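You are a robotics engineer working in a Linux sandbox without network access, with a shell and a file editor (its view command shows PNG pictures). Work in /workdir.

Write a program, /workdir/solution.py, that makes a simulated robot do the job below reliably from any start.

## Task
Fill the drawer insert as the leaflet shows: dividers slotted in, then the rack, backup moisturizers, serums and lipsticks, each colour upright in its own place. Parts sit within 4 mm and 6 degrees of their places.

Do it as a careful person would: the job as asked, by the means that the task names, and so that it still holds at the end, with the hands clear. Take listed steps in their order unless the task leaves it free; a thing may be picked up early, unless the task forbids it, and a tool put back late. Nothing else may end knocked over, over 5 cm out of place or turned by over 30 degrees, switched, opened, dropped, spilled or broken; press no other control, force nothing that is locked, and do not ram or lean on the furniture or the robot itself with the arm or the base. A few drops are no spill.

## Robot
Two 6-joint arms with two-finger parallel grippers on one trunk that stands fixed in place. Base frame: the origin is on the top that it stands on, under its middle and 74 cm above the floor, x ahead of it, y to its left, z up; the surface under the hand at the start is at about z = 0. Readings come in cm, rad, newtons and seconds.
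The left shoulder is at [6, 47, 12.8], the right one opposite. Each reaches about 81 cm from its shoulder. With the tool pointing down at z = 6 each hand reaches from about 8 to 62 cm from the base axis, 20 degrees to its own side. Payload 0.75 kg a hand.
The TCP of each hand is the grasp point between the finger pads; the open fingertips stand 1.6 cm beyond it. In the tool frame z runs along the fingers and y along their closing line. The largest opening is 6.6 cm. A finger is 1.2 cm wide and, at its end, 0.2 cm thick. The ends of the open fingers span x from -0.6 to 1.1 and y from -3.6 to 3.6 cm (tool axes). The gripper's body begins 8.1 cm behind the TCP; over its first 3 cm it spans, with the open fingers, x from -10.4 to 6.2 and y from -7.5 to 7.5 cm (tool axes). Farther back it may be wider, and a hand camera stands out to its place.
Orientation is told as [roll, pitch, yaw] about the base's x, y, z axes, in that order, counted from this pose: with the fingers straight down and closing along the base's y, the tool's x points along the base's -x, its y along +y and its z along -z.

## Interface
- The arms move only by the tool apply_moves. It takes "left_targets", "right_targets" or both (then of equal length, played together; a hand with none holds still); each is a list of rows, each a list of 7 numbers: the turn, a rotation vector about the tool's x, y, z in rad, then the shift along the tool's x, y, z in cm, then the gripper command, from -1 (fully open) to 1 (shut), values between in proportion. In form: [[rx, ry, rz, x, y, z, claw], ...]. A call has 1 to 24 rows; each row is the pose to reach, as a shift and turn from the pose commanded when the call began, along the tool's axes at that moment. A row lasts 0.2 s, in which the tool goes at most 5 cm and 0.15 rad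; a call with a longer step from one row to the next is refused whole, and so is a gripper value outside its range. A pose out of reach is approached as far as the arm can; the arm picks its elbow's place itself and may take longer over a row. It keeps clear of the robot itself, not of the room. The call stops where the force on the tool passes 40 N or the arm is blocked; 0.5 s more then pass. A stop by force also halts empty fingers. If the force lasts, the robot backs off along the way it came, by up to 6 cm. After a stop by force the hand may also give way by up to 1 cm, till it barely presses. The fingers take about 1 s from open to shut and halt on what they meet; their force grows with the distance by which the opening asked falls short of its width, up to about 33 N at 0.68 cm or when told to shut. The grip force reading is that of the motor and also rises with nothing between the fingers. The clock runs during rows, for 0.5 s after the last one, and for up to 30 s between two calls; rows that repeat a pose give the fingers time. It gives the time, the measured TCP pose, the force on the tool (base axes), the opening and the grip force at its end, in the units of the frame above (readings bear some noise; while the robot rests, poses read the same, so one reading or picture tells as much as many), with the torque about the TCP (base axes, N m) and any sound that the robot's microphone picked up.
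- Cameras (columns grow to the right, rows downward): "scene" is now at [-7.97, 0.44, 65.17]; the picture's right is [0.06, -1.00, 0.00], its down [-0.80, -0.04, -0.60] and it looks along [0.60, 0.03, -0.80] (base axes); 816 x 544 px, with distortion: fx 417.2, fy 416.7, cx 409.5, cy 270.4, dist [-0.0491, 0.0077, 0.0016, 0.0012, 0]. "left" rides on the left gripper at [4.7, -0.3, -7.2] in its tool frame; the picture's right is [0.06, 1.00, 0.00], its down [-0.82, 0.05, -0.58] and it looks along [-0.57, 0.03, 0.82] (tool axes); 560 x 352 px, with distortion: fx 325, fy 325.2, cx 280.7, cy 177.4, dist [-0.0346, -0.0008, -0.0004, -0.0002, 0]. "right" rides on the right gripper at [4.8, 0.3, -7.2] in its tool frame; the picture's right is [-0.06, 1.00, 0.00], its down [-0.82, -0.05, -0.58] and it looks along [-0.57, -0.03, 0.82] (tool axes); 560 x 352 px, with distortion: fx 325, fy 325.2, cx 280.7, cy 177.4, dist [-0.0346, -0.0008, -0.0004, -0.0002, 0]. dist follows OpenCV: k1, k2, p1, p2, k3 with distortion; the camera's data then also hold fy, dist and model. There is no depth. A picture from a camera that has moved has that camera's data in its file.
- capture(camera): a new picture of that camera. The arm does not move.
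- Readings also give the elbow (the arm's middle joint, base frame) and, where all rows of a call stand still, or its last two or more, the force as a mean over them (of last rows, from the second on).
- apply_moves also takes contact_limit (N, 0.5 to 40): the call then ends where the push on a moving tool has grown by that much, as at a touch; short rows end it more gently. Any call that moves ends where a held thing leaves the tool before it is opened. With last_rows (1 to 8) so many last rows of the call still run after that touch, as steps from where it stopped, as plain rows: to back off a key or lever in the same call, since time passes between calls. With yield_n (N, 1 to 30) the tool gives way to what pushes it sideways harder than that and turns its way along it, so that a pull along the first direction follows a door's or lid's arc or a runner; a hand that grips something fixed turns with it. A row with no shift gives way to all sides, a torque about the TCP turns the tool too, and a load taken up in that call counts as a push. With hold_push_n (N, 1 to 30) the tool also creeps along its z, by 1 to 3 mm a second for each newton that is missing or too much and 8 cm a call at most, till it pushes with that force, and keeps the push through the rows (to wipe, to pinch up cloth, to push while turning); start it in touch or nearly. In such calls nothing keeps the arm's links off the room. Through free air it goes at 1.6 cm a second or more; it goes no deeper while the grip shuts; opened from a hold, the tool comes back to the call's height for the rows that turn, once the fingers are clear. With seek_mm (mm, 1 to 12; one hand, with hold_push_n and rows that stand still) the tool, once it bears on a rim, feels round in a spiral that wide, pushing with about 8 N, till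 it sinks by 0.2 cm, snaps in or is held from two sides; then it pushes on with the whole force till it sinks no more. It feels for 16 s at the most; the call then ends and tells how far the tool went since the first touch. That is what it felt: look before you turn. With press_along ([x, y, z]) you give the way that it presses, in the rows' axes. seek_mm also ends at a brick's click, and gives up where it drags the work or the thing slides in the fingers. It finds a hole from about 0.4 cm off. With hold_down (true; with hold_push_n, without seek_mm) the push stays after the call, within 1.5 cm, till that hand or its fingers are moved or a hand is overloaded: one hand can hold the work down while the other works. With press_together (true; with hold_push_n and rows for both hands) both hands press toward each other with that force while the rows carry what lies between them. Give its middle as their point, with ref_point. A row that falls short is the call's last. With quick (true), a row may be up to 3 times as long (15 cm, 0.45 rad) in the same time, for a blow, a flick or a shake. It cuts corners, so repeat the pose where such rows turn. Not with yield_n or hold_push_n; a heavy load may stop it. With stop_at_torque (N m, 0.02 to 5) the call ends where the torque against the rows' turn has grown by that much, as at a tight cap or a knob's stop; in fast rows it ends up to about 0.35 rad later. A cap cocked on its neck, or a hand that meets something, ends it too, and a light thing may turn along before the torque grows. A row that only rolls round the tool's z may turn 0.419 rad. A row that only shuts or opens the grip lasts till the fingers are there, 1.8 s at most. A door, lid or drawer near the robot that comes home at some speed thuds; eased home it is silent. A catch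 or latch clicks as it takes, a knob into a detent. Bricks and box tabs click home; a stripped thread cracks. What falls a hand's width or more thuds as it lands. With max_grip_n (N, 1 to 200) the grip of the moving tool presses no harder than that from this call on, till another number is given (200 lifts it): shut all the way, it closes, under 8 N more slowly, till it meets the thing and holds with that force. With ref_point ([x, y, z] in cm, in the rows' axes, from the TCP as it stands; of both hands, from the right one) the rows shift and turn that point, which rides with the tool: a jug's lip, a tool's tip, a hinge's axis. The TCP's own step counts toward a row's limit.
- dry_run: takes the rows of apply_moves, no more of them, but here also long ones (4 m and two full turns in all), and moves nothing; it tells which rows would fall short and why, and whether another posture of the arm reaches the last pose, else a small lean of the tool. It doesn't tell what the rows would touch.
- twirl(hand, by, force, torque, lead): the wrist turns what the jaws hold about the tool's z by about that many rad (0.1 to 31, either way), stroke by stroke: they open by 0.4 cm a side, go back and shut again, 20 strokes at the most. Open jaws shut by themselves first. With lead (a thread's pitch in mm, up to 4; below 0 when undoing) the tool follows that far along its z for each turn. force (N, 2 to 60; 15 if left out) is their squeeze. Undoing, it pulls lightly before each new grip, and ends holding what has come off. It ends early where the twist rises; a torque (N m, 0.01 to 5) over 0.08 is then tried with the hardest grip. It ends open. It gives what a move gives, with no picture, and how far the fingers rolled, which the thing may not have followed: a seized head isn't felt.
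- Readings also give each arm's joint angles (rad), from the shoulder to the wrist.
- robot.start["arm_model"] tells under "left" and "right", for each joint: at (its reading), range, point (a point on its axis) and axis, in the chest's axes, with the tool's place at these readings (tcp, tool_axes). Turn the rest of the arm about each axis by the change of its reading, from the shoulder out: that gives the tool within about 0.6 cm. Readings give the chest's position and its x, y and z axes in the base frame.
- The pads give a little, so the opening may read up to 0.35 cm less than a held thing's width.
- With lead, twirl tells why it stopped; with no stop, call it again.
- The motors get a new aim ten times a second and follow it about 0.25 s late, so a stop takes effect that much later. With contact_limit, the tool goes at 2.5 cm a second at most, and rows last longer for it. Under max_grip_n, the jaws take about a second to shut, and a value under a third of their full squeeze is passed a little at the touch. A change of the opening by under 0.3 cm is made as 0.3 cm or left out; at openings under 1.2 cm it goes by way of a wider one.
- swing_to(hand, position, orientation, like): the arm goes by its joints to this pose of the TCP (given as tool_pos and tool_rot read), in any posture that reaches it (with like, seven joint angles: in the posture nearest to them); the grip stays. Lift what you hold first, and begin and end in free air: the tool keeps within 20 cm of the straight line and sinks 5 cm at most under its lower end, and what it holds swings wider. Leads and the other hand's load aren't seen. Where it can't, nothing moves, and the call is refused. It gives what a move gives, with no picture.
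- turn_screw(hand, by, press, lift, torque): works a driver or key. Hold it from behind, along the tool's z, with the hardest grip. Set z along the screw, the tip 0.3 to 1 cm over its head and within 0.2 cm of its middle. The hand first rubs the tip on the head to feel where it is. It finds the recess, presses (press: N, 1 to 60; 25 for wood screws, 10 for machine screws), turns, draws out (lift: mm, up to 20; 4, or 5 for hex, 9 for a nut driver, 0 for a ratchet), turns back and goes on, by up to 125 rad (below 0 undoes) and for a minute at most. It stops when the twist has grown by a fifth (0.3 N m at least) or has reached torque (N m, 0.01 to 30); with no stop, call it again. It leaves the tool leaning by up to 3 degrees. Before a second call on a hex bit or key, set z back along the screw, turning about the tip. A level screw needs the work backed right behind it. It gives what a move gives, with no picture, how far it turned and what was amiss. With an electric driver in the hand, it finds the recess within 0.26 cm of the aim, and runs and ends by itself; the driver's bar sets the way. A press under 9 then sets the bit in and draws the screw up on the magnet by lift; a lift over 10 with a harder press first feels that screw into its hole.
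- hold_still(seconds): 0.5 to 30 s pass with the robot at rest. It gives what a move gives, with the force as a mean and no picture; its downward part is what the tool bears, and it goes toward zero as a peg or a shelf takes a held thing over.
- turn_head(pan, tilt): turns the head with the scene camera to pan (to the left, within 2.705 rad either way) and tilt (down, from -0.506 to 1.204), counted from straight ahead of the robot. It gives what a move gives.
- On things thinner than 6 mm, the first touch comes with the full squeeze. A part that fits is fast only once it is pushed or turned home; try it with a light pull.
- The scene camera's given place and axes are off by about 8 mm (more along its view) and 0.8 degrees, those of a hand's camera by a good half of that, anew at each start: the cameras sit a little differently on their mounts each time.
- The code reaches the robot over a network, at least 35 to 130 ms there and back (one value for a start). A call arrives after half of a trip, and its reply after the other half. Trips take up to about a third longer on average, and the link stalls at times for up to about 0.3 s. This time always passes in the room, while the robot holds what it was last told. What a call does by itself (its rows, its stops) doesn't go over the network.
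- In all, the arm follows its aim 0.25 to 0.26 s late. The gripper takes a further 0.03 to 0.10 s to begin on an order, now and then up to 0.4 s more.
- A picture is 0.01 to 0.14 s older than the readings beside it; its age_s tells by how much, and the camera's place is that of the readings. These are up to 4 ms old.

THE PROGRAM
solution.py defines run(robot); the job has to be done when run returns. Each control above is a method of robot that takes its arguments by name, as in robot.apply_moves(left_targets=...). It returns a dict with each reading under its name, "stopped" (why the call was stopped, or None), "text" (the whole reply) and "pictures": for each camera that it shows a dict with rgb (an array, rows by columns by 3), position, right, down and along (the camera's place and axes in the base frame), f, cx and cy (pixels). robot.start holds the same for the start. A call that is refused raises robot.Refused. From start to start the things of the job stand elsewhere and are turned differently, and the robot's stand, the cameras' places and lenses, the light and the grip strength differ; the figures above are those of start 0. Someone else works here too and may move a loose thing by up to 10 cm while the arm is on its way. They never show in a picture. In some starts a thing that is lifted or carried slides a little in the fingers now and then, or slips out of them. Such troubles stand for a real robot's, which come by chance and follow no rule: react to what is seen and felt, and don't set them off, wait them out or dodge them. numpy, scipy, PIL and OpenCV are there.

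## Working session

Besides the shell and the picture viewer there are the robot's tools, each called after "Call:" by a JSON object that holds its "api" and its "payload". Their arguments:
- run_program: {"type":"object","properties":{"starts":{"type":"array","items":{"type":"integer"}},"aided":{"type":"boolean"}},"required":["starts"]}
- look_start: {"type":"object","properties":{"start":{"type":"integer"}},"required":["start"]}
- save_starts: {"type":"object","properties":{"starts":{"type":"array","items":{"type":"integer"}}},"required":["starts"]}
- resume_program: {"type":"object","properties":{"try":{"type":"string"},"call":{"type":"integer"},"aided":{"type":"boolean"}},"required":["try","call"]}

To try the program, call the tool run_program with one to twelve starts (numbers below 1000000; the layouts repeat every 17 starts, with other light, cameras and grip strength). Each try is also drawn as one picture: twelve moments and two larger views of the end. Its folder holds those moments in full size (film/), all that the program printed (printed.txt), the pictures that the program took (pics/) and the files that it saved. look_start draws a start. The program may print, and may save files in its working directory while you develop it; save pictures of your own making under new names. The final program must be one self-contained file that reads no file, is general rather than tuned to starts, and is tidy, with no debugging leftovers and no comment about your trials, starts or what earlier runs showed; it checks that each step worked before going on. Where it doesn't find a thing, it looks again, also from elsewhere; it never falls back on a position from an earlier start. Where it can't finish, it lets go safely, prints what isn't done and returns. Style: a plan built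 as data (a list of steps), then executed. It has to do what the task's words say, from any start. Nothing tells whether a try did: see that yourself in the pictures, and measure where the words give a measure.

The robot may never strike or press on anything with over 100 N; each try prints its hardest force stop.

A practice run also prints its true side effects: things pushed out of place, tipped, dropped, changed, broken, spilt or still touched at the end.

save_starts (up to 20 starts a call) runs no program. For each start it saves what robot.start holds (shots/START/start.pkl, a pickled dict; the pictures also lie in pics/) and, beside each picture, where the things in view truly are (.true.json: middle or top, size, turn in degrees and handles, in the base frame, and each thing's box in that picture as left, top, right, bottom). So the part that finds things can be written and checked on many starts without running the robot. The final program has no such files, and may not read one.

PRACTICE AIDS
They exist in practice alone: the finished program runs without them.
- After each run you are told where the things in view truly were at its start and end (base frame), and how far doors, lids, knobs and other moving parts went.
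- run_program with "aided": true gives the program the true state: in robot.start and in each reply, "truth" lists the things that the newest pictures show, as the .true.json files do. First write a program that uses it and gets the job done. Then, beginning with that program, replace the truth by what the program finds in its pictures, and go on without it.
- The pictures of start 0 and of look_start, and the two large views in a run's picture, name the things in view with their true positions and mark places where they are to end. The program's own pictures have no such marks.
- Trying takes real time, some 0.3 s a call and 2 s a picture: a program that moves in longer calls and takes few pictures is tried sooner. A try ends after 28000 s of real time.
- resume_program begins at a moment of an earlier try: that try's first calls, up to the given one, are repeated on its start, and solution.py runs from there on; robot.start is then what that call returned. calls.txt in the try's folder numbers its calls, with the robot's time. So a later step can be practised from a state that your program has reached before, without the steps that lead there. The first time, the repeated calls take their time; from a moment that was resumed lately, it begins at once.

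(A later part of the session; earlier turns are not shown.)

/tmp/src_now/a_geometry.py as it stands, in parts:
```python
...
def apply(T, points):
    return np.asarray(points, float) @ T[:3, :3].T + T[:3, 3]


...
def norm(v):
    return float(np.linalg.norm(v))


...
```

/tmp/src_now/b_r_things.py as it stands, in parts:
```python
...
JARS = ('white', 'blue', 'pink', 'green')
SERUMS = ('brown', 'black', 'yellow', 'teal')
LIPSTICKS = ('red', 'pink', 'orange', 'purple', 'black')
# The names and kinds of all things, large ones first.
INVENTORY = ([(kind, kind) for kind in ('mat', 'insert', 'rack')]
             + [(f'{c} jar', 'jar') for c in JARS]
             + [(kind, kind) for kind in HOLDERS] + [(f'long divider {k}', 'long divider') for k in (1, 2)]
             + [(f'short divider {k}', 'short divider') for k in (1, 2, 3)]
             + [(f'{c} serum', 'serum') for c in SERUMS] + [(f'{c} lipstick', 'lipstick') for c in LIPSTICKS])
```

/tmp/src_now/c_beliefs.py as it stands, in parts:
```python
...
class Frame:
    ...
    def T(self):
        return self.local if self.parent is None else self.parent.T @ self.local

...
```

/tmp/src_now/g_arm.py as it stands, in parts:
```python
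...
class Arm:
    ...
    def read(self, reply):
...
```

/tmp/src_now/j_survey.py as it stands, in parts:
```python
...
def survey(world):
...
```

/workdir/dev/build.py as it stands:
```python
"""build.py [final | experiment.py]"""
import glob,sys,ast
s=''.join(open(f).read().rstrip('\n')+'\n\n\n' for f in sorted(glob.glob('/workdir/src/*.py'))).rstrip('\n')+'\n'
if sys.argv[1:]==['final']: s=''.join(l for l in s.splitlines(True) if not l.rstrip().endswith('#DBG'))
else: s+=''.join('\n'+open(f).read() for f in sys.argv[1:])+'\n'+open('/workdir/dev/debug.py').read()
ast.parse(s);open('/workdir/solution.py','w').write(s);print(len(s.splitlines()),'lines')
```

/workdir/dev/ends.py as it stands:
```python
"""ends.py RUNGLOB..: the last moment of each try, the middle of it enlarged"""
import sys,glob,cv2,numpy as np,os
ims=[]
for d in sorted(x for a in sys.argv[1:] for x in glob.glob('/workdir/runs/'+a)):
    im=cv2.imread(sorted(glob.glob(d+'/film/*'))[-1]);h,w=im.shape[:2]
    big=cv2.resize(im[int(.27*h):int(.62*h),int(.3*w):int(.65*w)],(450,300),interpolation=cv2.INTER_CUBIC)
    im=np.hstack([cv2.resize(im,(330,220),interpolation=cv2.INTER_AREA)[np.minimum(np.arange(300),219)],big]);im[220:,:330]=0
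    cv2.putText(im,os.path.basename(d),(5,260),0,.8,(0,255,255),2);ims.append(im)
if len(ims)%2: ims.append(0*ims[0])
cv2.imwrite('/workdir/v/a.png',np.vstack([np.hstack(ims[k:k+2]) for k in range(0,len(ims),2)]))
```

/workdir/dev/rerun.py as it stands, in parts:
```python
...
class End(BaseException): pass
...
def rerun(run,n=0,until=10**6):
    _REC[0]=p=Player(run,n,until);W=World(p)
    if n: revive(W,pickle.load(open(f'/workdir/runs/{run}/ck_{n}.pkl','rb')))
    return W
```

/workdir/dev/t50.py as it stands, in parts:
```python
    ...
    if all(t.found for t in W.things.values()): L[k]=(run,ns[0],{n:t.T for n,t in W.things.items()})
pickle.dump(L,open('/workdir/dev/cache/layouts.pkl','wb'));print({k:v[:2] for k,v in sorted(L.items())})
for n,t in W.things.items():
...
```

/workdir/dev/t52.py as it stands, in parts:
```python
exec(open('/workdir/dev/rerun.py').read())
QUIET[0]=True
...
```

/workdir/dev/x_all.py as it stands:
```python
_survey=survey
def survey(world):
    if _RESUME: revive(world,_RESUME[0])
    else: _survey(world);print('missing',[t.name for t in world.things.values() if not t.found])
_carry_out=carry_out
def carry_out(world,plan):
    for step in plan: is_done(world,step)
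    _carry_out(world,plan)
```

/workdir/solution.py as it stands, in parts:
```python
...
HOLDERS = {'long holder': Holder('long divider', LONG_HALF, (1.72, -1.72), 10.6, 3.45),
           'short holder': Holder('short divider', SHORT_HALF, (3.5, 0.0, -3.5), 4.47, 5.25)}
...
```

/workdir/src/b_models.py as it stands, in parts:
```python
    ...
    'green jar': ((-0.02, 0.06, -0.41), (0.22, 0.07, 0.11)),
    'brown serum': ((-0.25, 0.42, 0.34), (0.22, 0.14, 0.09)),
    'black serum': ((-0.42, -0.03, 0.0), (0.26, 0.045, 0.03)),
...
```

```bash
cd /workdir; export OMP_NUM_THREADS=1; cat > dev/t56.py <<'E'
"""replays surveys, compared with the known layouts: t56.py ORDER SEED runs"""
exec(open('/workdir/dev/rerun.py').read())
LAY=pickle.load(open('/workdir/dev/cache/layouts.pkl','rb'))
def note(*a): pass
def checkpoint(W,l): raise End('ck')
if sys.argv[1]=='B':
    jars=[x for x in INVENTORY if x[1]=='jar'];rest_=[x for x in INVENTORY if x[1]!='jar']
    k=[x[0] for x in rest_].index('brown serum');INVENTORY=rest_[:k]+jars+rest_[k:]
for RUN in sys.argv[3:]:
    W=rerun(RUN);W.random=np.random.default_rng(int(sys.argv[2]))
    try: survey(W)
    except End as e:
        if str(e)!='ck': print(RUN,e);continue
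    ref=LAY[int(RUN.split('start')[1])%17][2];out=[]
    sh=ref['insert'][:3,3]-W.insert.T[:3,3]
    for t in W.things.values():
        if not t.found: out.append(t.name+' MISSING');continue
        if t.doubted: out.append(t.name+' doubted')
        d=min(norm(t.middle+sh-apply(ref[o.name],o.shape.middle)) for o in W.things.values() if o is t or t.kind==o.kind and 'divider' in t.kind)
        if d>1.2: out.append(f'{t.name} {d:.1f}')
    print(RUN,out,flush=True)
E
R=$(ls -d runs/02[5679]_* | xargs -n1 basename); echo $R | wc -w; (timeout 560 python3 dev/t56.py A 1 $R > v/m1.txt 2>&1 & timeout 560 python3 dev/t56.py B 1 $R > v/m2.txt 2>&1; wait); paste -d'|' v/m1.txt v/m2.txt | cut -c1-250
```

```text
30
025_start71 []|025_start71 []
025_start72 []|025_start72 []
025_start74 []|025_start74 []
025_start77 []|025_start77 []
025_start80 []|025_start80 []
025_start86 []|025_start86 []
026_start102 ['brown serum MISSING']|026_start102 ['brown serum MISSING']
026_start105 []|026_start105 []
026_start109 []|026_start109 []
```

```bash
cd /workdir; export OMP_NUM_THREADS=1; R="027_start115 029_start204 029_start141 026_start102"; (for s in 0 2; do timeout 280 python3 dev/t56.py A $s $R; done > v/m1.txt 2>&1 & for s in 0 2; do timeout 280 python3 dev/t56.py B $s $R; done > v/m2.txt 2>&1; wait); paste -d'|' v/m1.txt v/m2.txt | cut -c1-250
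```

```text
027_start115 ['white jar doubted', 'white jar 46.6']|027_start115 ['white jar 1.2', 'blue jar 1.3']
029_start204 []|029_start204 []
029_start141 []|029_start141 []
026_start102 []|026_start102 ['brown serum MISSING']
027_start115 ['white jar doubted', 'white jar 46.3', 'blue jar 1.3']|027_start115 []
029_start204 []|029_start204 ['brown serum MISSING']
029_start141 []|029_start141 []
026_start102 ['brown serum MISSING']|026_start102 []
```

```bash
cd /workdir; export OMP_NUM_THREADS=1; python3 - <<'E'
p='src/b_r_things.py';s=open(p).read()
old=s[s.index("INVENTORY = "):]
new='''INVENTORY = ([(kind, kind) for kind in ('mat', 'insert', 'rack', *HOLDERS)]
             + [(f'long divider {k}', 'long divider') for k in (1, 2)]
             + [(f'short divider {k}', 'short divider') for k in (1, 2, 3)]
             + [(f'{c} {kind}', kind) for colours, kind in ((JARS, 'jar'), (SERUMS, 'serum'), (LIPSTICKS, 'lipstick')) for c in colours])
'''
open(p,'w').write(s.replace(old,new))
E
cp -r src bak/src_021; python3 dev/build.py final; python3 dev/unused.py; grep -c "DBG\|checkpoint(\|note(" solution.py; python3 -c "
exec(open('/workdir/solution.py').read());print([n for n,_ in INVENTORY])"
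```

```text
2795 lines
const _ 164
const _ 165
arg back_off world 2604
long lines []
0
['mat', 'insert', 'rack', 'long holder', 'short holder', 'long divider 1', 'long divider 2', 'short divider 1', 'short divider 2', 'short divider 3', 'white jar', 'blue jar', 'pink jar', 'green jar', 'brown serum', 'black serum', 'yellow serum', 'teal serum', 'red lipstick', 'pink lipstick', 'orange lipstick', 'purple lipstick', 'black lipstick']
```

Call:
{"api": "run_program", "payload": {"starts": [400]}}

```text
start 400: the program ran to its end; ended at 1561 s after 917 calls; force stops 0; side effects: none; picture: runs/035_start400/film.png
truly, at the start (base frame, cm): drawer insert middle [39.7, 5.4, 2.8], turned -90.0 degrees; long divider middle [25.2, 5.4, 2.3], turned -90.0 degrees; long divider middle [21.8, 5.4, 2.3], turned -90.0 degrees; short divider middle [43.6, -14.1, 2.3], turned 0.0 degrees; short divider middle [43.6, -17.6, 2.3], turned 0.0 degrees; short divider middle [43.6, -21.1, 2.3], turned 0.0 degrees; backup moisturizer middle [37.9, 27.6, 3.3], turned -117.0 degrees; backup moisturizer middle [44.9, 40.1, 3.3], turned 79.0 degrees; backup moisturizer middle [45.3, 49.3, 3.3], turned -112.0 degrees; backup moisturizer middle [47.1, 27.4, 3.3], turned -63.0 degrees; face serum middle [21.5, 26.8, 5.4], turned 91.0 degrees; face serum middle [29.1, 26.6, 5.4], turned -102.0 degrees; face serum middle [37.2, 46.6, 5.4], turned -115.0 degrees; face serum middle [26.9, 43.7, 5.4], turned -11.0 degrees; lipstick rack middle [35.9, -38.0, 3.0], turned -166.0 degrees; lipstick middle [15.6, -7.6, 3.7], turned -6.0 degrees
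truly, at the end (base frame, cm): drawer insert middle [39.8, 5.5, 2.8], turned -90.0 degrees; long divider middle [36.7, 5.5, 3.2], turned -90.0 degrees; long divider middle [42.7, 5.5, 3.2], turned -90.0 degrees; short divider middle [42.6, 12.6, 3.2], turned -1.0 degrees; short divider middle [42.6, -1.5, 3.2], turned 0.0 degrees; short divider middle [42.6, 5.5, 3.2], turned 0.0 degrees; backup moisturizer middle [46.0, 16.2, 4.2], turned -125.0 degrees; backup moisturizer middle [46.2, 8.9, 4.2], turned 76.0 degrees; backup moisturizer middle [46.2, 1.9, 4.2], turned 164.0 degrees; backup moisturizer middle [46.1, -5.3, 4.2], turned -100.0 degrees; face serum middle [39.8, 16.1, 6.3], turned 152.0 degrees; face serum middle [39.7, 9.0, 6.3], turned -60.0 degrees; face serum middle [39.7, 2.0, 6.3], turned -161.0 degrees; face serum middle [39.7, -5.2, 6.3], turned -51.0 degrees; lipstick rack middle [33.1, 5.6, 3.9], turned -90.0 degrees; lipstick middle [33.2, 16.0, 6.9], turned 20.0 degrees
The insert is filled.
```

```bash
cd /workdir; export OMP_NUM_THREADS=1; python3 dev/ends.py "035_*"; python3 dev/build.py dev/x_all.py; for n in 141 370 306 388 353 365; do echo $n $((n%17)); done
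```

```text
2898 lines
141 5
370 13
306 0
388 14
353 13
365 8
```

View /workdir/v/a.png

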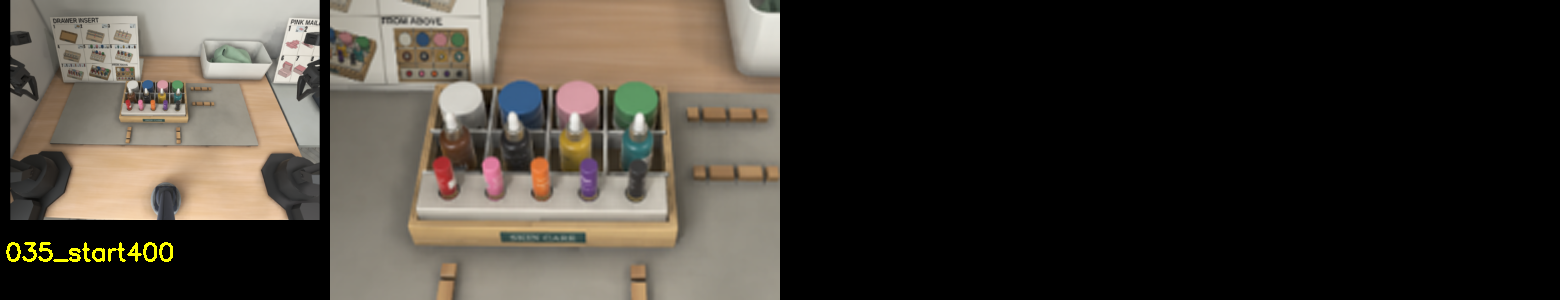

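Call:
{"api": "run_program", "payload": {"starts": [141,370,306,388,328,365]}}

```text
start 141: the program ran to its end; ended at 1833 s after 1108 calls; force stops 0; side effects: none; picture: runs/036_start141/film.png
truly, at the start (base frame, cm): drawer insert middle [39.7, 5.4, 2.8], turned -90.0 degrees; long divider middle [25.2, 5.4, 2.3], turned -90.0 degrees; long divider middle [21.8, 5.4, 2.3], turned -90.0 degrees; short divider middle [43.6, -14.1, 2.3], turned 0.0 degrees; short divider middle [43.6, -17.6, 2.3], turned 0.0 degrees; short divider middle [43.6, -21.1, 2.3], turned 0.0 degrees; backup moisturizer middle [28.7, 48.5, 3.3], turned 164.0 degrees; backup moisturizer middle [40.5, 37.5, 3.3], turned 23.0 degrees; backup moisturizer middle [20.5, 43.8, 3.3], turned 163.0 degrees; backup moisturizer middle [47.1, 27.4, 3.3], turned -63.0 degrees; face serum middle [28.9, 39.2, 5.4], turned -69.0 degrees; face serum middle [29.5, 25.4, 5.4], turned -83.0 degrees; face serum middle [39.0, 45.4, 5.4], turned 99.0 degrees; face serum middle [20.4, 29.7, 5.4], turned -85.0 degrees; lipstick rack middle [36.9, -34.4, 3.0], turned 0.0 degrees; lipstick middle [24.9, -26.5, 4.6], turned -141.0 degrees
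truly, at the end (base frame, cm): drawer insert middle [39.8, 5.4, 2.8], turned -90.0 degrees; long divider middle [36.6, 5.4, 3.2], turned -90.0 degrees; long divider middle [42.6, 5.4, 3.2], turned -90.0 degrees; short divider middle [42.5, 12.4, 3.2], turned 0.0 degrees; short divider middle [42.5, 5.3, 3.2], turned 0.0 degrees; short divider middle [42.5, -1.8, 3.2], turned 0.0 degrees; backup moisturizer middle [46.0, 16.1, 4.2], turned 88.0 degrees; backup moisturizer middle [46.1, 8.9, 4.2], turned -28.0 degrees; backup moisturizer middle [46.1, 1.8, 4.2], turned -93.0 degrees; backup moisturizer middle [46.1, -5.3, 4.2], turned -112.0 degrees; face serum middle [39.5, 15.9, 6.3], turned -34.0 degrees; face serum middle [39.7, 8.8, 6.3], turned -29.0 degrees; face serum middle [39.7, 1.8, 6.3], turned 80.0 degrees; face serum middle [39.6, -5.3, 6.3], turned -46.0 degrees; lipstick rack middle [32.9, 5.3, 3.9], turned 91.0 degrees; lipstick middle [32.8, 15.8, 6.9], turned -147.0 degrees
missing []
The insert is filled.

start 370: the program ran to its end; ended at 1754 s after 1010 calls; force stops 0; side effects: none; picture: runs/036_start370/film.png
truly, at the start (base frame, cm): drawer insert middle [39.7, 5.4, 2.8], turned -90.0 degrees; long divider middle [25.2, 5.4, 2.3], turned -90.0 degrees; long divider middle [21.8, 5.4, 2.3], turned -90.0 degrees; short divider middle [43.6, -14.1, 2.3], turned 0.0 degrees; short divider middle [43.6, -17.6, 2.3], turned 0.0 degrees; short divider middle [43.6, -21.1, 2.3], turned 0.0 degrees; backup moisturizer middle [24.2, 49.0, 3.3], turned -118.0 degrees; backup moisturizer middle [44.5, 48.1, 3.3], turned 133.0 degrees; backup moisturizer middle [45.7, 39.7, 3.3], turned 59.0 degrees; backup moisturizer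 middle [45.5, 30.2, 3.3], turned 124.0 degrees; face serum middle [28.7, 33.1, 5.4], turned -1.0 degrees; face serum middle [27.0, 27.1, 5.4], turned 52.0 degrees; face serum middle [38.0, 40.7, 5.4], turned -35.0 degrees; face serum middle [19.8, 28.5, 5.4], turned -144.0 degrees; lipstick rack middle [36.9, -34.4, 3.0], turned 0.0 degrees; lipstick middle [15.0, -19.5, 0.9], turned 90.0 degrees
truly, at the end (base frame, cm): drawer insert middle [39.9, 5.2, 2.8], turned -90.0 degrees; long divider middle [36.7, 5.3, 3.2], turned -90.0 degrees; long divider middle [42.7, 5.2, 3.2], turned -90.0 degrees; short divider middle [42.6, 12.4, 3.2], turned -1.0 degrees; short divider middle [42.6, -1.8, 3.2], turned 0.0 degrees; short divider middle [42.6, 5.2, 3.2], turned 0.0 degrees; backup moisturizer middle [46.2, 16.0, 4.2], turned 164.0 degrees; backup moisturizer middle [46.3, 8.7, 4.2], turned 80.0 degrees; backup moisturizer middle [46.1, 1.6, 4.2], turned 41.0 degrees; backup moisturizer middle [46.4, -5.6, 4.2], turned 127.0 degrees; face serum middle [39.8, 15.9, 6.3], turned 44.0 degrees; face serum middle [39.8, 8.8, 6.3], turned 123.0 degrees; face serum middle [39.8, 1.6, 6.3], turned -40.0 degrees; face serum middle [39.8, -5.5, 6.3], turned -107.0 degrees; lipstick rack middle [33.0, 5.4, 3.9], turned 90.0 degrees; lipstick middle [32.9, 15.8, 6.9], turned -123.0 degrees
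missing []
rack: the right arm was stopped: stopped in row 5 (right hand): the held thing left the tool; the commanded pose is now the measured one
The insert is filled.

start 306: the program ran to its end; ended at 1833 s after 1239 calls; force stops 0; side effects: none; picture: runs/036_start306/film.png
truly, at the start (base frame, cm): drawer insert middle [39.7, 5.4, 2.8], turned -90.0 degrees; long divider middle [25.2, 5.4, 2.3], turned -90.0 degrees; long divider middle [21.8, 5.4, 2.3], turned -90.0 degrees; short divider middle [43.6, -14.1, 2.3], turned 0.0 degrees; short divider middle [43.6, -17.6, 2.3], turned 0.0 degrees; short divider middle [43.6, -21.1, 2.3], turned 0.0 degrees; backup moisturizer middle [35.3, 29.7, 3.3], turned -59.0 degrees; backup moisturizer middle [35.9, 39.2, 3.3], turned -147.0 degrees; backup moisturizer middle [42.0, 47.9, 3.3], turned -84.0 degrees; backup moisturizer middle [24.0, 45.5, 3.3], turned 75.0 degrees; face serum middle [11.9, 31.0, 1.8], turned 88.0 degrees; face serum middle [29.5, 25.4, 5.4], turned -83.0 degrees; face serum middle [34.6, 48.8, 5.4], turned -82.0 degrees; face serum middle [21.3, 38.8, 5.4], turned -89.0 degrees; lipstick rack middle [34.4, -38.0, 3.0], turned 30.0 degrees; lipstick middle [12.9, -0.7, 3.7], turned 45.0 degrees
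truly, at the end (base frame, cm): drawer insert middle [39.6, 5.5, 2.8], turned -90.0 degrees; long divider middle [36.4, 5.5, 3.2], turned -90.0 degrees; long divider middle [42.4, 5.5, 3.2], turned -90.0 degrees; short divider middle [42.3, 12.5, 3.2], turned 0.0 degrees; short divider middle [42.3, 5.4, 3.2], turned 0.0 degrees; short divider middle [42.3, -1.6, 3.2], turned 0.0 degrees; backup moisturizer middle [46.0, 16.1, 4.2], turned 95.0 degrees; backup moisturizer middle [45.8, 9.0, 4.2], turned 172.0 degrees; backup moisturizer middle [45.9, 1.9, 4.2], turned -141.0 degrees; backup moisturizer middle [45.7, -5.1, 4.2], turned 149.0 degrees; face serum middle [39.4, 16.1, 6.3], turned -102.0 degrees; face serum middle [39.6, 8.9, 6.3], turned -35.0 degrees; face serum middle [39.6, 1.9, 6.3], turned -159.0 degrees; face serum middle [39.4, -5.3, 6.3], turned 165.0 degrees; lipstick rack middle [32.8, 5.6, 3.9], turned 91.0 degrees; lipstick middle [32.6, 16.0, 6.9], turned 80.0 degrees
missing []
white jar: the left arm was stopped: stopped in row 10 (left hand): the held thing left the tool; the commanded pose is now the measured one
brown serum: the left arm has no room to get there
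The insert is filled.

start 388: the program ran to its end; ended at 1641 s after 980 calls; force stops 0; side effects: none; picture: runs/036_start388/film.png
truly, at the start (base frame, cm): drawer insert middle [39.7, 5.4, 2.8], turned -90.0 degrees; long divider middle [25.2, 5.4, 2.3], turned -90.0 degrees; long divider middle [21.8, 5.4, 2.3], turned -90.0 degrees; short divider middle [43.6, -14.1, 2.3], turned 0.0 degrees; short divider middle [43.6, -17.6, 2.3], turned 0.0 degrees; short divider middle [43.6, -21.1, 2.3], turned 0.0 degrees; backup moisturizer middle [37.9, 27.6, 3.3], turned -117.0 degrees; backup moisturizer middle [44.8, 45.5, 3.3], turned -39.0 degrees; backup moisturizer middle [23.7, 49.3, 3.3], turned 76.0 degrees; backup moisturizer middle [47.1, 27.4, 3.3], turned -63.0 degrees; face serum middle [20.0, 36.7, 5.4], turned -132.0 degrees; face serum middle [29.5, 25.4, 5.4], turned -83.0 degrees; face serum middle [32.5, 38.7, 5.4], turned 153.0 degrees; face serum middle [12.2, 23.2, 1.8], turned 93.0 degrees; lipstick rack middle [39.2, -41.4, 2.9], turned 92.0 degrees; lipstick middle [9.6, 8.5, 3.7], turned -51.0 degrees
truly, at the end (base frame, cm): drawer insert middle [39.8, 5.3, 2.8], turned -90.0 degrees; long divider middle [36.6, 5.4, 3.2], turned -90.0 degrees; long divider middle [42.6, 5.4, 3.2], turned -90.0 degrees; short divider middle [42.6, 12.5, 3.2], turned -1.0 degrees; short divider middle [42.5, -1.7, 3.2], turned 0.0 degrees; short divider middle [42.5, 5.3, 3.2], turned 0.0 degrees; backup moisturizer middle [46.0, 16.1, 4.2], turned -131.0 degrees; backup moisturizer middle [46.1, 8.9, 4.2], turned -112.0 degrees; backup moisturizer middle [46.0, 1.7, 4.2], turned -58.0 degrees; backup moisturizer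 middle [45.9, -5.4, 4.2], turned -101.0 degrees; face serum middle [39.8, 15.8, 6.3], turned -147.0 degrees; face serum middle [39.7, 8.8, 6.3], turned -37.0 degrees; face serum middle [39.6, 1.7, 6.3], turned 122.0 degrees; face serum middle [39.5, -5.3, 6.3], turned -169.0 degrees; lipstick rack middle [33.1, 5.4, 3.9], turned 90.0 degrees; lipstick middle [33.2, 15.8, 6.9], turned -50.0 degrees
missing []
short divider: not in sight where it was: blue jar
The insert is filled.

start 328: the program ran to its end; ended at 1810 s after 1145 calls; force stops 0; side effects: none; picture: runs/036_start328/film.png
truly, at the start (base frame, cm): drawer insert middle [39.7, 5.4, 2.8], turned -90.0 degrees; long divider middle [25.2, 5.4, 2.3], turned -90.0 degrees; long divider middle [21.8, 5.4, 2.3], turned -90.0 degrees; short divider middle [43.6, -14.1, 2.3], turned 0.0 degrees; short divider middle [43.6, -17.6, 2.3], turned 0.0 degrees; short divider middle [43.6, -21.1, 2.3], turned 0.0 degrees; backup moisturizer middle [28.7, 48.5, 3.3], turned 164.0 degrees; backup moisturizer middle [40.5, 37.5, 3.3], turned 23.0 degrees; backup moisturizer middle [20.5, 43.8, 3.3], turned 163.0 degrees; backup moisturizer middle [47.1, 27.4, 3.3], turned -63.0 degrees; face serum middle [28.9, 39.2, 5.4], turned -69.0 degrees; face serum middle [29.5, 25.4, 5.4], turned -83.0 degrees; face serum middle [39.0, 45.4, 5.4], turned 99.0 degrees; face serum middle [20.4, 29.7, 5.4], turned -85.0 degrees; lipstick rack middle [36.9, -34.4, 3.0], turned 0.0 degrees; lipstick middle [24.9, -26.5, 4.6], turned -141.0 degrees
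truly, at the end (base frame, cm): drawer insert middle [39.7, 5.4, 2.8], turned -90.0 degrees; long divider middle [36.5, 5.4, 3.2], turned -90.0 degrees; long divider middle [42.5, 5.3, 3.2], turned -90.0 degrees; short divider middle [42.4, 12.4, 3.2], turned 0.0 degrees; short divider middle [42.4, 5.3, 3.2], turned 0.0 degrees; short divider middle [42.4, -1.7, 3.2], turned 0.0 degrees; backup moisturizer middle [46.0, 16.1, 4.2], turned 83.0 degrees; backup moisturizer middle [45.9, 8.9, 4.2], turned 1.0 degrees; backup moisturizer middle [46.0, 1.8, 4.2], turned -20.0 degrees; backup moisturizer middle [46.0, -5.3, 4.2], turned -72.0 degrees; face serum middle [39.4, 16.1, 6.3], turned -57.0 degrees; face serum middle [39.6, 8.8, 6.3], turned -32.0 degrees; face serum middle [39.6, 1.8, 6.3], turned 86.0 degrees; face serum middle [39.5, -5.3, 6.3], turned -48.0 degrees; lipstick rack middle [32.8, 5.5, 3.9], turned 90.0 degrees; lipstick middle [32.7, 15.9, 6.9], turned -146.0 degrees
missing []
The insert is filled.

start 365: the program ran to its end; ended at 1822 s after 1106 calls; force stops 0; side effects: none; picture: runs/036_start365/film.png
truly, at the start (base frame, cm): drawer insert middle [39.7, 5.4, 2.8], turned -90.0 degrees; long divider middle [25.2, 5.4, 2.3], turned -90.0 degrees; long divider middle [21.8, 5.4, 2.3], turned -90.0 degrees; short divider middle [43.6, -14.1, 2.3], turned 0.0 degrees; short divider middle [43.6, -17.6, 2.3], turned 0.0 degrees; short divider middle [43.6, -21.1, 2.3], turned 0.0 degrees; backup moisturizer middle [44.3, 29.8, 3.3], turned -60.0 degrees; backup moisturizer middle [46.9, 36.6, 3.3], turned -99.0 degrees; backup moisturizer middle [37.7, 36.8, 3.3], turned -81.0 degrees; backup moisturizer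 middle [41.2, 47.1, 3.3], turned -36.0 degrees; face serum middle [27.9, 37.3, 5.4], turned 77.0 degrees; face serum middle [35.1, 26.3, 5.4], turned 85.0 degrees; face serum middle [25.1, 48.4, 5.4], turned -1.0 degrees; face serum middle [12.6, 16.4, 4.5], turned -87.0 degrees; lipstick rack middle [31.4, -40.6, 2.8], turned -163.0 degrees; lipstick middle [14.8, 5.7, 1.0], turned 92.0 degrees
truly, at the end (base frame, cm): drawer insert middle [39.9, 5.4, 2.8], turned -90.0 degrees; long divider middle [42.7, 5.4, 3.2], turned -90.0 degrees; long divider middle [36.7, 5.4, 3.2], turned -90.0 degrees; short divider middle [42.6, 12.5, 3.2], turned 0.0 degrees; short divider middle [42.6, 5.4, 3.2], turned 0.0 degrees; short divider middle [42.6, -1.7, 3.2], turned 0.0 degrees; backup moisturizer middle [46.1, 16.2, 4.2], turned -147.0 degrees; backup moisturizer middle [46.2, 9.0, 4.2], turned -74.0 degrees; backup moisturizer middle [46.2, 1.9, 4.2], turned -112.0 degrees; backup moisturizer middle [46.4, -5.2, 4.2], turned 77.0 degrees; face serum middle [39.9, 16.1, 6.3], turned 92.0 degrees; face serum middle [39.7, 8.8, 6.3], turned 116.0 degrees; face serum middle [39.8, 1.9, 6.3], turned -59.0 degrees; face serum middle [39.9, -5.4, 6.3], turned -44.0 degrees; lipstick rack middle [32.9, 5.5, 3.9], turned -90.0 degrees; lipstick middle [32.9, 16.0, 6.9], turned 16.0 degrees
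missing []
long divider: not in sight where it was: brown serum, yellow serum
long divider: not in sight where it was: pink jar
long divider: not in sight where it was: yellow serum
The insert is filled.
```

```bash
cd /workdir; export OMP_NUM_THREADS=1; python3 dev/ends.py "036_*"; ls runs/036_start141; tail -5 runs/036_start141/printed.txt; grep -n "TROUBLE" runs/036_*/notes.txt | cut -c1-200
```

```text
calls.txt
ck_1016.pkl
ck_1058.pkl
ck_1107.pkl
ck_140.pkl
ck_179.pkl
ck_221.pkl
ck_260.pkl
ck_304.pkl
ck_346.pkl
ck_445.pkl
ck_493.pkl
ck_535.pkl
ck_57.pkl
ck_668.pkl
ck_706.pkl
ck_744.pkl
ck_783.pkl
ck_823.pkl
ck_860.pkl
ck_899.pkl
ck_938.pkl
ck_978.pkl
ck_99.pkl
film
film.png
notes.txt
pics
printed.txt
replies.pkl
solution.py
missing []
The insert is filled.
runs/036_start306/notes.txt:1257:[585] TROUBLE the left arm was stopped: stopped in row 10 (left hand): the held thing left the tool; the commanded pose is now the measured one
runs/036_start306/notes.txt:1892:[959] TROUBLE the left arm has no room to get there
runs/036_start365/notes.txt:327:[112] TROUBLE not in sight where it was: brown serum, yellow serum
runs/036_start365/notes.txt:373:[135] TROUBLE not in sight where it was: pink jar
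runs/036_start365/notes.txt:408:[151] TROUBLE not in sight where it was: yellow serum
runs/036_start370/notes.txt:885:[394] TROUBLE the right arm was stopped: stopped in row 5 (right hand): the held thing left the tool; the commanded pose is now the measured one
runs/036_start388/notes.txt:541:[228] TROUBLE not in sight where it was: blue jar
```

View /workdir/v/a.png

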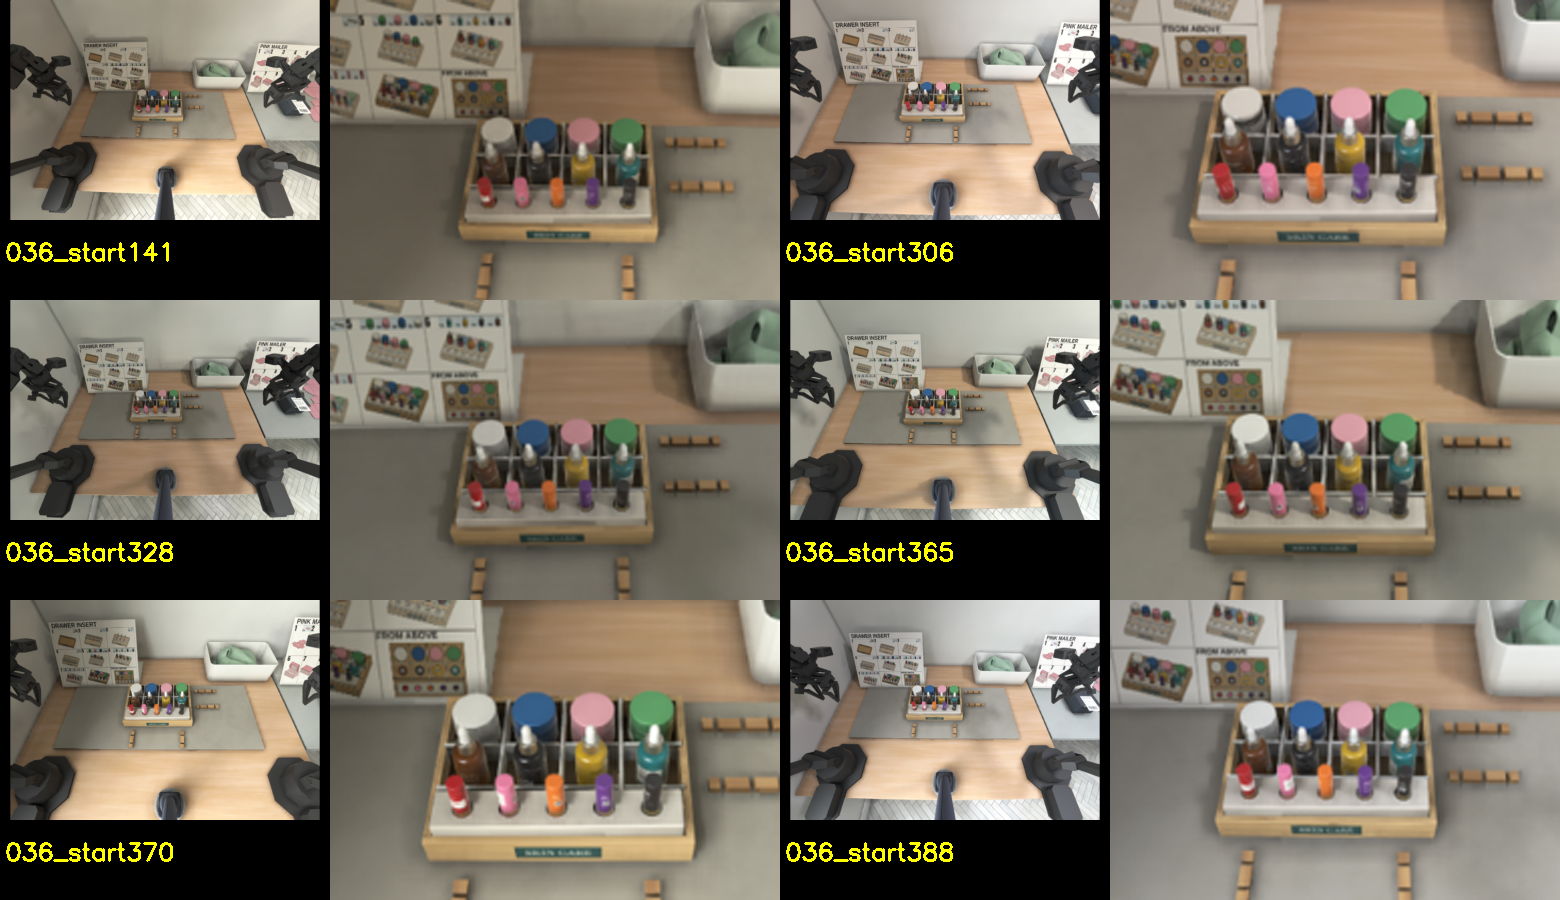

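```bash
cd /workdir; cat dev/n.sh; sed -n 318,420p runs/036_start365/notes.txt | grep -v "PIC\|DRY\|ROUTE\| move " | cut -c1-200 | head -70; echo ......; sed -n 1860,1910p runs/036_start306/notes.txt | grep -v "PIC" | cut -c1-200
```

```text
#!/bin/bash
# n.sh RUN FROM TO [grep -v pattern]
awk -v a=$2 -v b=$3 '{n=substr($1,2)+0} n>=a&&n<=b' /workdir/runs/$1/notes.txt | grep -v -E "\] (PIC|move|ATTEMPT${4:+|$4})" | sed 's/long divider /LD/g; s/short divider /SD/g;s/  */ /g; s/\[ /[/g; s/ \]/]/g; s/REPORT //; s/belief-truth/b-t/; s/ sd \[[^]]*\]//; s/off seat/off/; s/\([^0-9]\)0\./\1./g' | cut -c1-200
[112] WATCH long divider 2 0.56(242)/0.66(67) all 0.49 moved 7.113
[112] WATCH long divider 2 0.78(282)/0.84(105) all 0.66 moved 11.562
[112] REPORT hover long divider 2
[112] ASTRAY brown serum 0.32 50
[112] ASTRAY yellow serum 0.324 23
[112] TROUBLE not in sight where it was: brown serum, yellow serum
[112] CHECKPOINT long divider cpu 104.615
[115] ASTRAY white jar 0.315 67
[121] WATCH white jar 0.76(90)/0.85(79) all 0.70 moved 4.25
[121] WATCH white jar 0.76(93)/0.87(78) all 0.71 moved 3.967
[127] WATCH brown serum 0.57(92)/0.55(86) all 0.56 moved 1.992
[127] WATCH brown serum 0.57(92)/0.57(88) all 0.57 moved 1.619
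[130] WATCH yellow serum 0.63(93) all 0.63 moved 1.454
[130] WATCH yellow serum 0.64(93) all 0.64 moved 0.497
[130] MOVE long divider 1 4.642 ('left', array([-0.66,  0.  ,  2.45]), array([42.801,  5.383,  1.717]))
[130] MOVE long divider 2 4.782 ('left', array([-0.66,  0.  ,  2.45]), array([42.801,  5.383,  1.717]))
[135] WATCH long divider 1 0.56(283)/0.85(86) all 0.51 moved 8.794
[135] WATCH long divider 1 0.77(281)/0.89(99) all 0.61 moved 6.004
[135] REPORT hover long divider 1
[135] ASTRAY pink jar 0.191 40
[135] TROUBLE not in sight where it was: pink jar
[135] CHECKPOINT long divider cpu 108.383
[143] WATCH pink jar 0.76(89)/0.73(79) all 0.75 moved 2.047
[143] WATCH pink jar 0.76(91)/0.75(77) all 0.75 moved 1.786
[143] MOVE long divider 1 4.654 ('left', array([-0.66,  0.  ,  2.45]), array([42.779,  5.413,  1.714]))
[143] MOVE long divider 2 5.233 ('left', array([-0.66,  0.  ,  2.45]), array([42.779,  5.413,  1.714]))
[147] WATCH long divider 1 0.85(121)/0.91(100) all 0.70 moved 6.881
[147] WATCH long divider 1 0.87(116)/0.88(99) all 0.70 moved 6.568
[147] REPORT hover long divider 1
[148] SETTLE 0.28 6.197 [0. 0. 0. 0. 0. 0.]
[149] SETTLE 0.049 0.026 [ 1. -4.  6. -6. -6.  7.]
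[151] WATCH long divider 1 0.94(145)/0.91(71) all 0.75 moved 6.634
[151] WATCH long divider 1 0.96(149)/0.89(68) all 0.75 moved 6.752
[151] REPORT hover long divider 1
[151] ASTRAY yellow serum 0.189 28
[151] TROUBLE not in sight where it was: yellow serum
[151] CHECKPOINT long divider cpu 112.086
[155] ASTRAY blue jar 0.286 59
......
[931] DRY left left hand would fall short: row 3, 4, 5, 6, 7, 8, 9, 10, 11 (row 3: the arm would meet the other arm; short by 3.4 cm and 0.175 rad; another posture of the arm reaches the last pose)
[932] DRY left left hand would fall short: row 3, 4, 5, 6, 7, 8, 9, 10, 11 (row 3: the arm would meet the other arm; short by 4.1 cm and 0.192 rad; another posture of the arm reaches the last pose)
[933] DRY left left hand would fall short: row 3, 4, 5, 6, 7, 8, 9, 10, 11, 12 (row 3: the arm would meet the other arm; short by 1.3 cm and 0.087 rad; another posture of the arm reaches the last pose
[934] DRY left left hand would fall short: row 3, 4, 5, 6, 7, 8, 9, 10, 11 (row 3: the arm would meet the other arm; short by 3.8 cm and 0.175 rad; another posture of the arm reaches the last pose)
[935] DRY left left hand would fall short: row 3, 4, 5, 6, 7, 8, 9, 10, 11, 12 (row 3: the arm would meet the other arm; short by 0.9 cm and 0.052 rad; another posture of the arm reaches the last pose
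[936] DRY right every row is in reach
[937] DRY right every row is in reach
[938] DRY right every row is in reach
[939] DRY right every row is in reach
[940] DRY right every row is in reach
[941] DRY right every row is in reach
[942] DRY right right hand would fall short: row 12, 13, 14, 15 (row 12: the arm would meet the robot's body; short by 1.4 cm and 0.0 rad; no clear posture reaches the last pose from here; it does wit
[943] DRY right right hand would fall short: row 12, 13, 14, 15 (row 12: the arm would meet the robot's body; short by 1.5 cm and 0.0 rad; no clear posture reaches the last pose from here; it does wit
[944] DRY right every row is in reach
[945] DRY right every row is in reach
[946] DRY left left hand would fall short: row 7, 8, 9, 10 (row 7: the arm would meet the robot's body; short by 0.4 cm and 0.0 rad; no clear posture reaches the last pose from here; it does with the 
[947] DRY left every row is in reach
[948] DRY left every row is in reach
[949] DRY left every row is in reach
[950] DRY left every row is in reach
[951] DRY left every row is in reach
[952] DRY left every row is in reach
[953] DRY left every row is in reach
[954] DRY left every row is in reach
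[955] DRY left every row is in reach
[956] DRY left every row is in reach
[957] DRY left every row is in reach
[957] MOVE brown serum 13.769 ('left', array([0.893, 0.   , 4.566]), array([39.889, 15.959,  1.908]))
[957] ROUTE left 11.0 False
[957] ROUTE right 11.0 False
[958] move right 17 [ 0.266 -0.604  1.93   0.004  1.805  0.001] [ 0.243 -0.609  1.936  0.015  1.791 -0.018] 6.6 [5.2 2.3 4.6] None
[959] DRY left left hand would fall short: row 16, 17, 18, 19, 20 (row 16: the arm would meet the robot's body; short by 0.9 cm and 0.0 rad; no clear posture reaches the last pose from here; it does w
[959] TROUBLE the left arm has no room to get there
[959] CHECKPOINT brown serum cpu 583.854
[960] DRY right every row is in reach
[961] DRY right every row is in reach
[962] DRY right every row is in reach
[963] DRY right every row is in reach
[964] DRY right every row is in reach
[965] DRY right every row is in reach
[966] DRY right every row is in reach
[967] DRY right every row is in reach
[968] DRY right every row is in reach
[969] DRY right right hand would fall short: row 11, 12, 13, 14, 15 (row 11: the arm would meet the robot's body; short by 2.3 cm and 0.017 rad; another posture of the arm reaches the last pose)
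[970] DRY right right hand would fall short: row 11, 12, 13, 14, 15 (row 11: the arm would meet the robot's body; short by 2.0 cm and 0.017 rad; another posture of the arm reaches the last pose)
[971] DRY right right hand would fall short: row 11, 12, 13, 14, 15 (row 11: the arm would meet the robot's body; short by 4.9 cm and 0.07 rad; no clear posture reaches the last pose from here; it doe
[972] DRY right right hand would fall short: row 11, 12, 13, 14, 15 (row 11: the arm would meet the robot's body; short by 5.0 cm and 0.07 rad; no clear posture reaches the last pose from here; it doe
[973] DRY right every row is in reach
[974] DRY right every row is in reach
[975] DRY right every row is in reach
[976] DRY right every row is in reach
```

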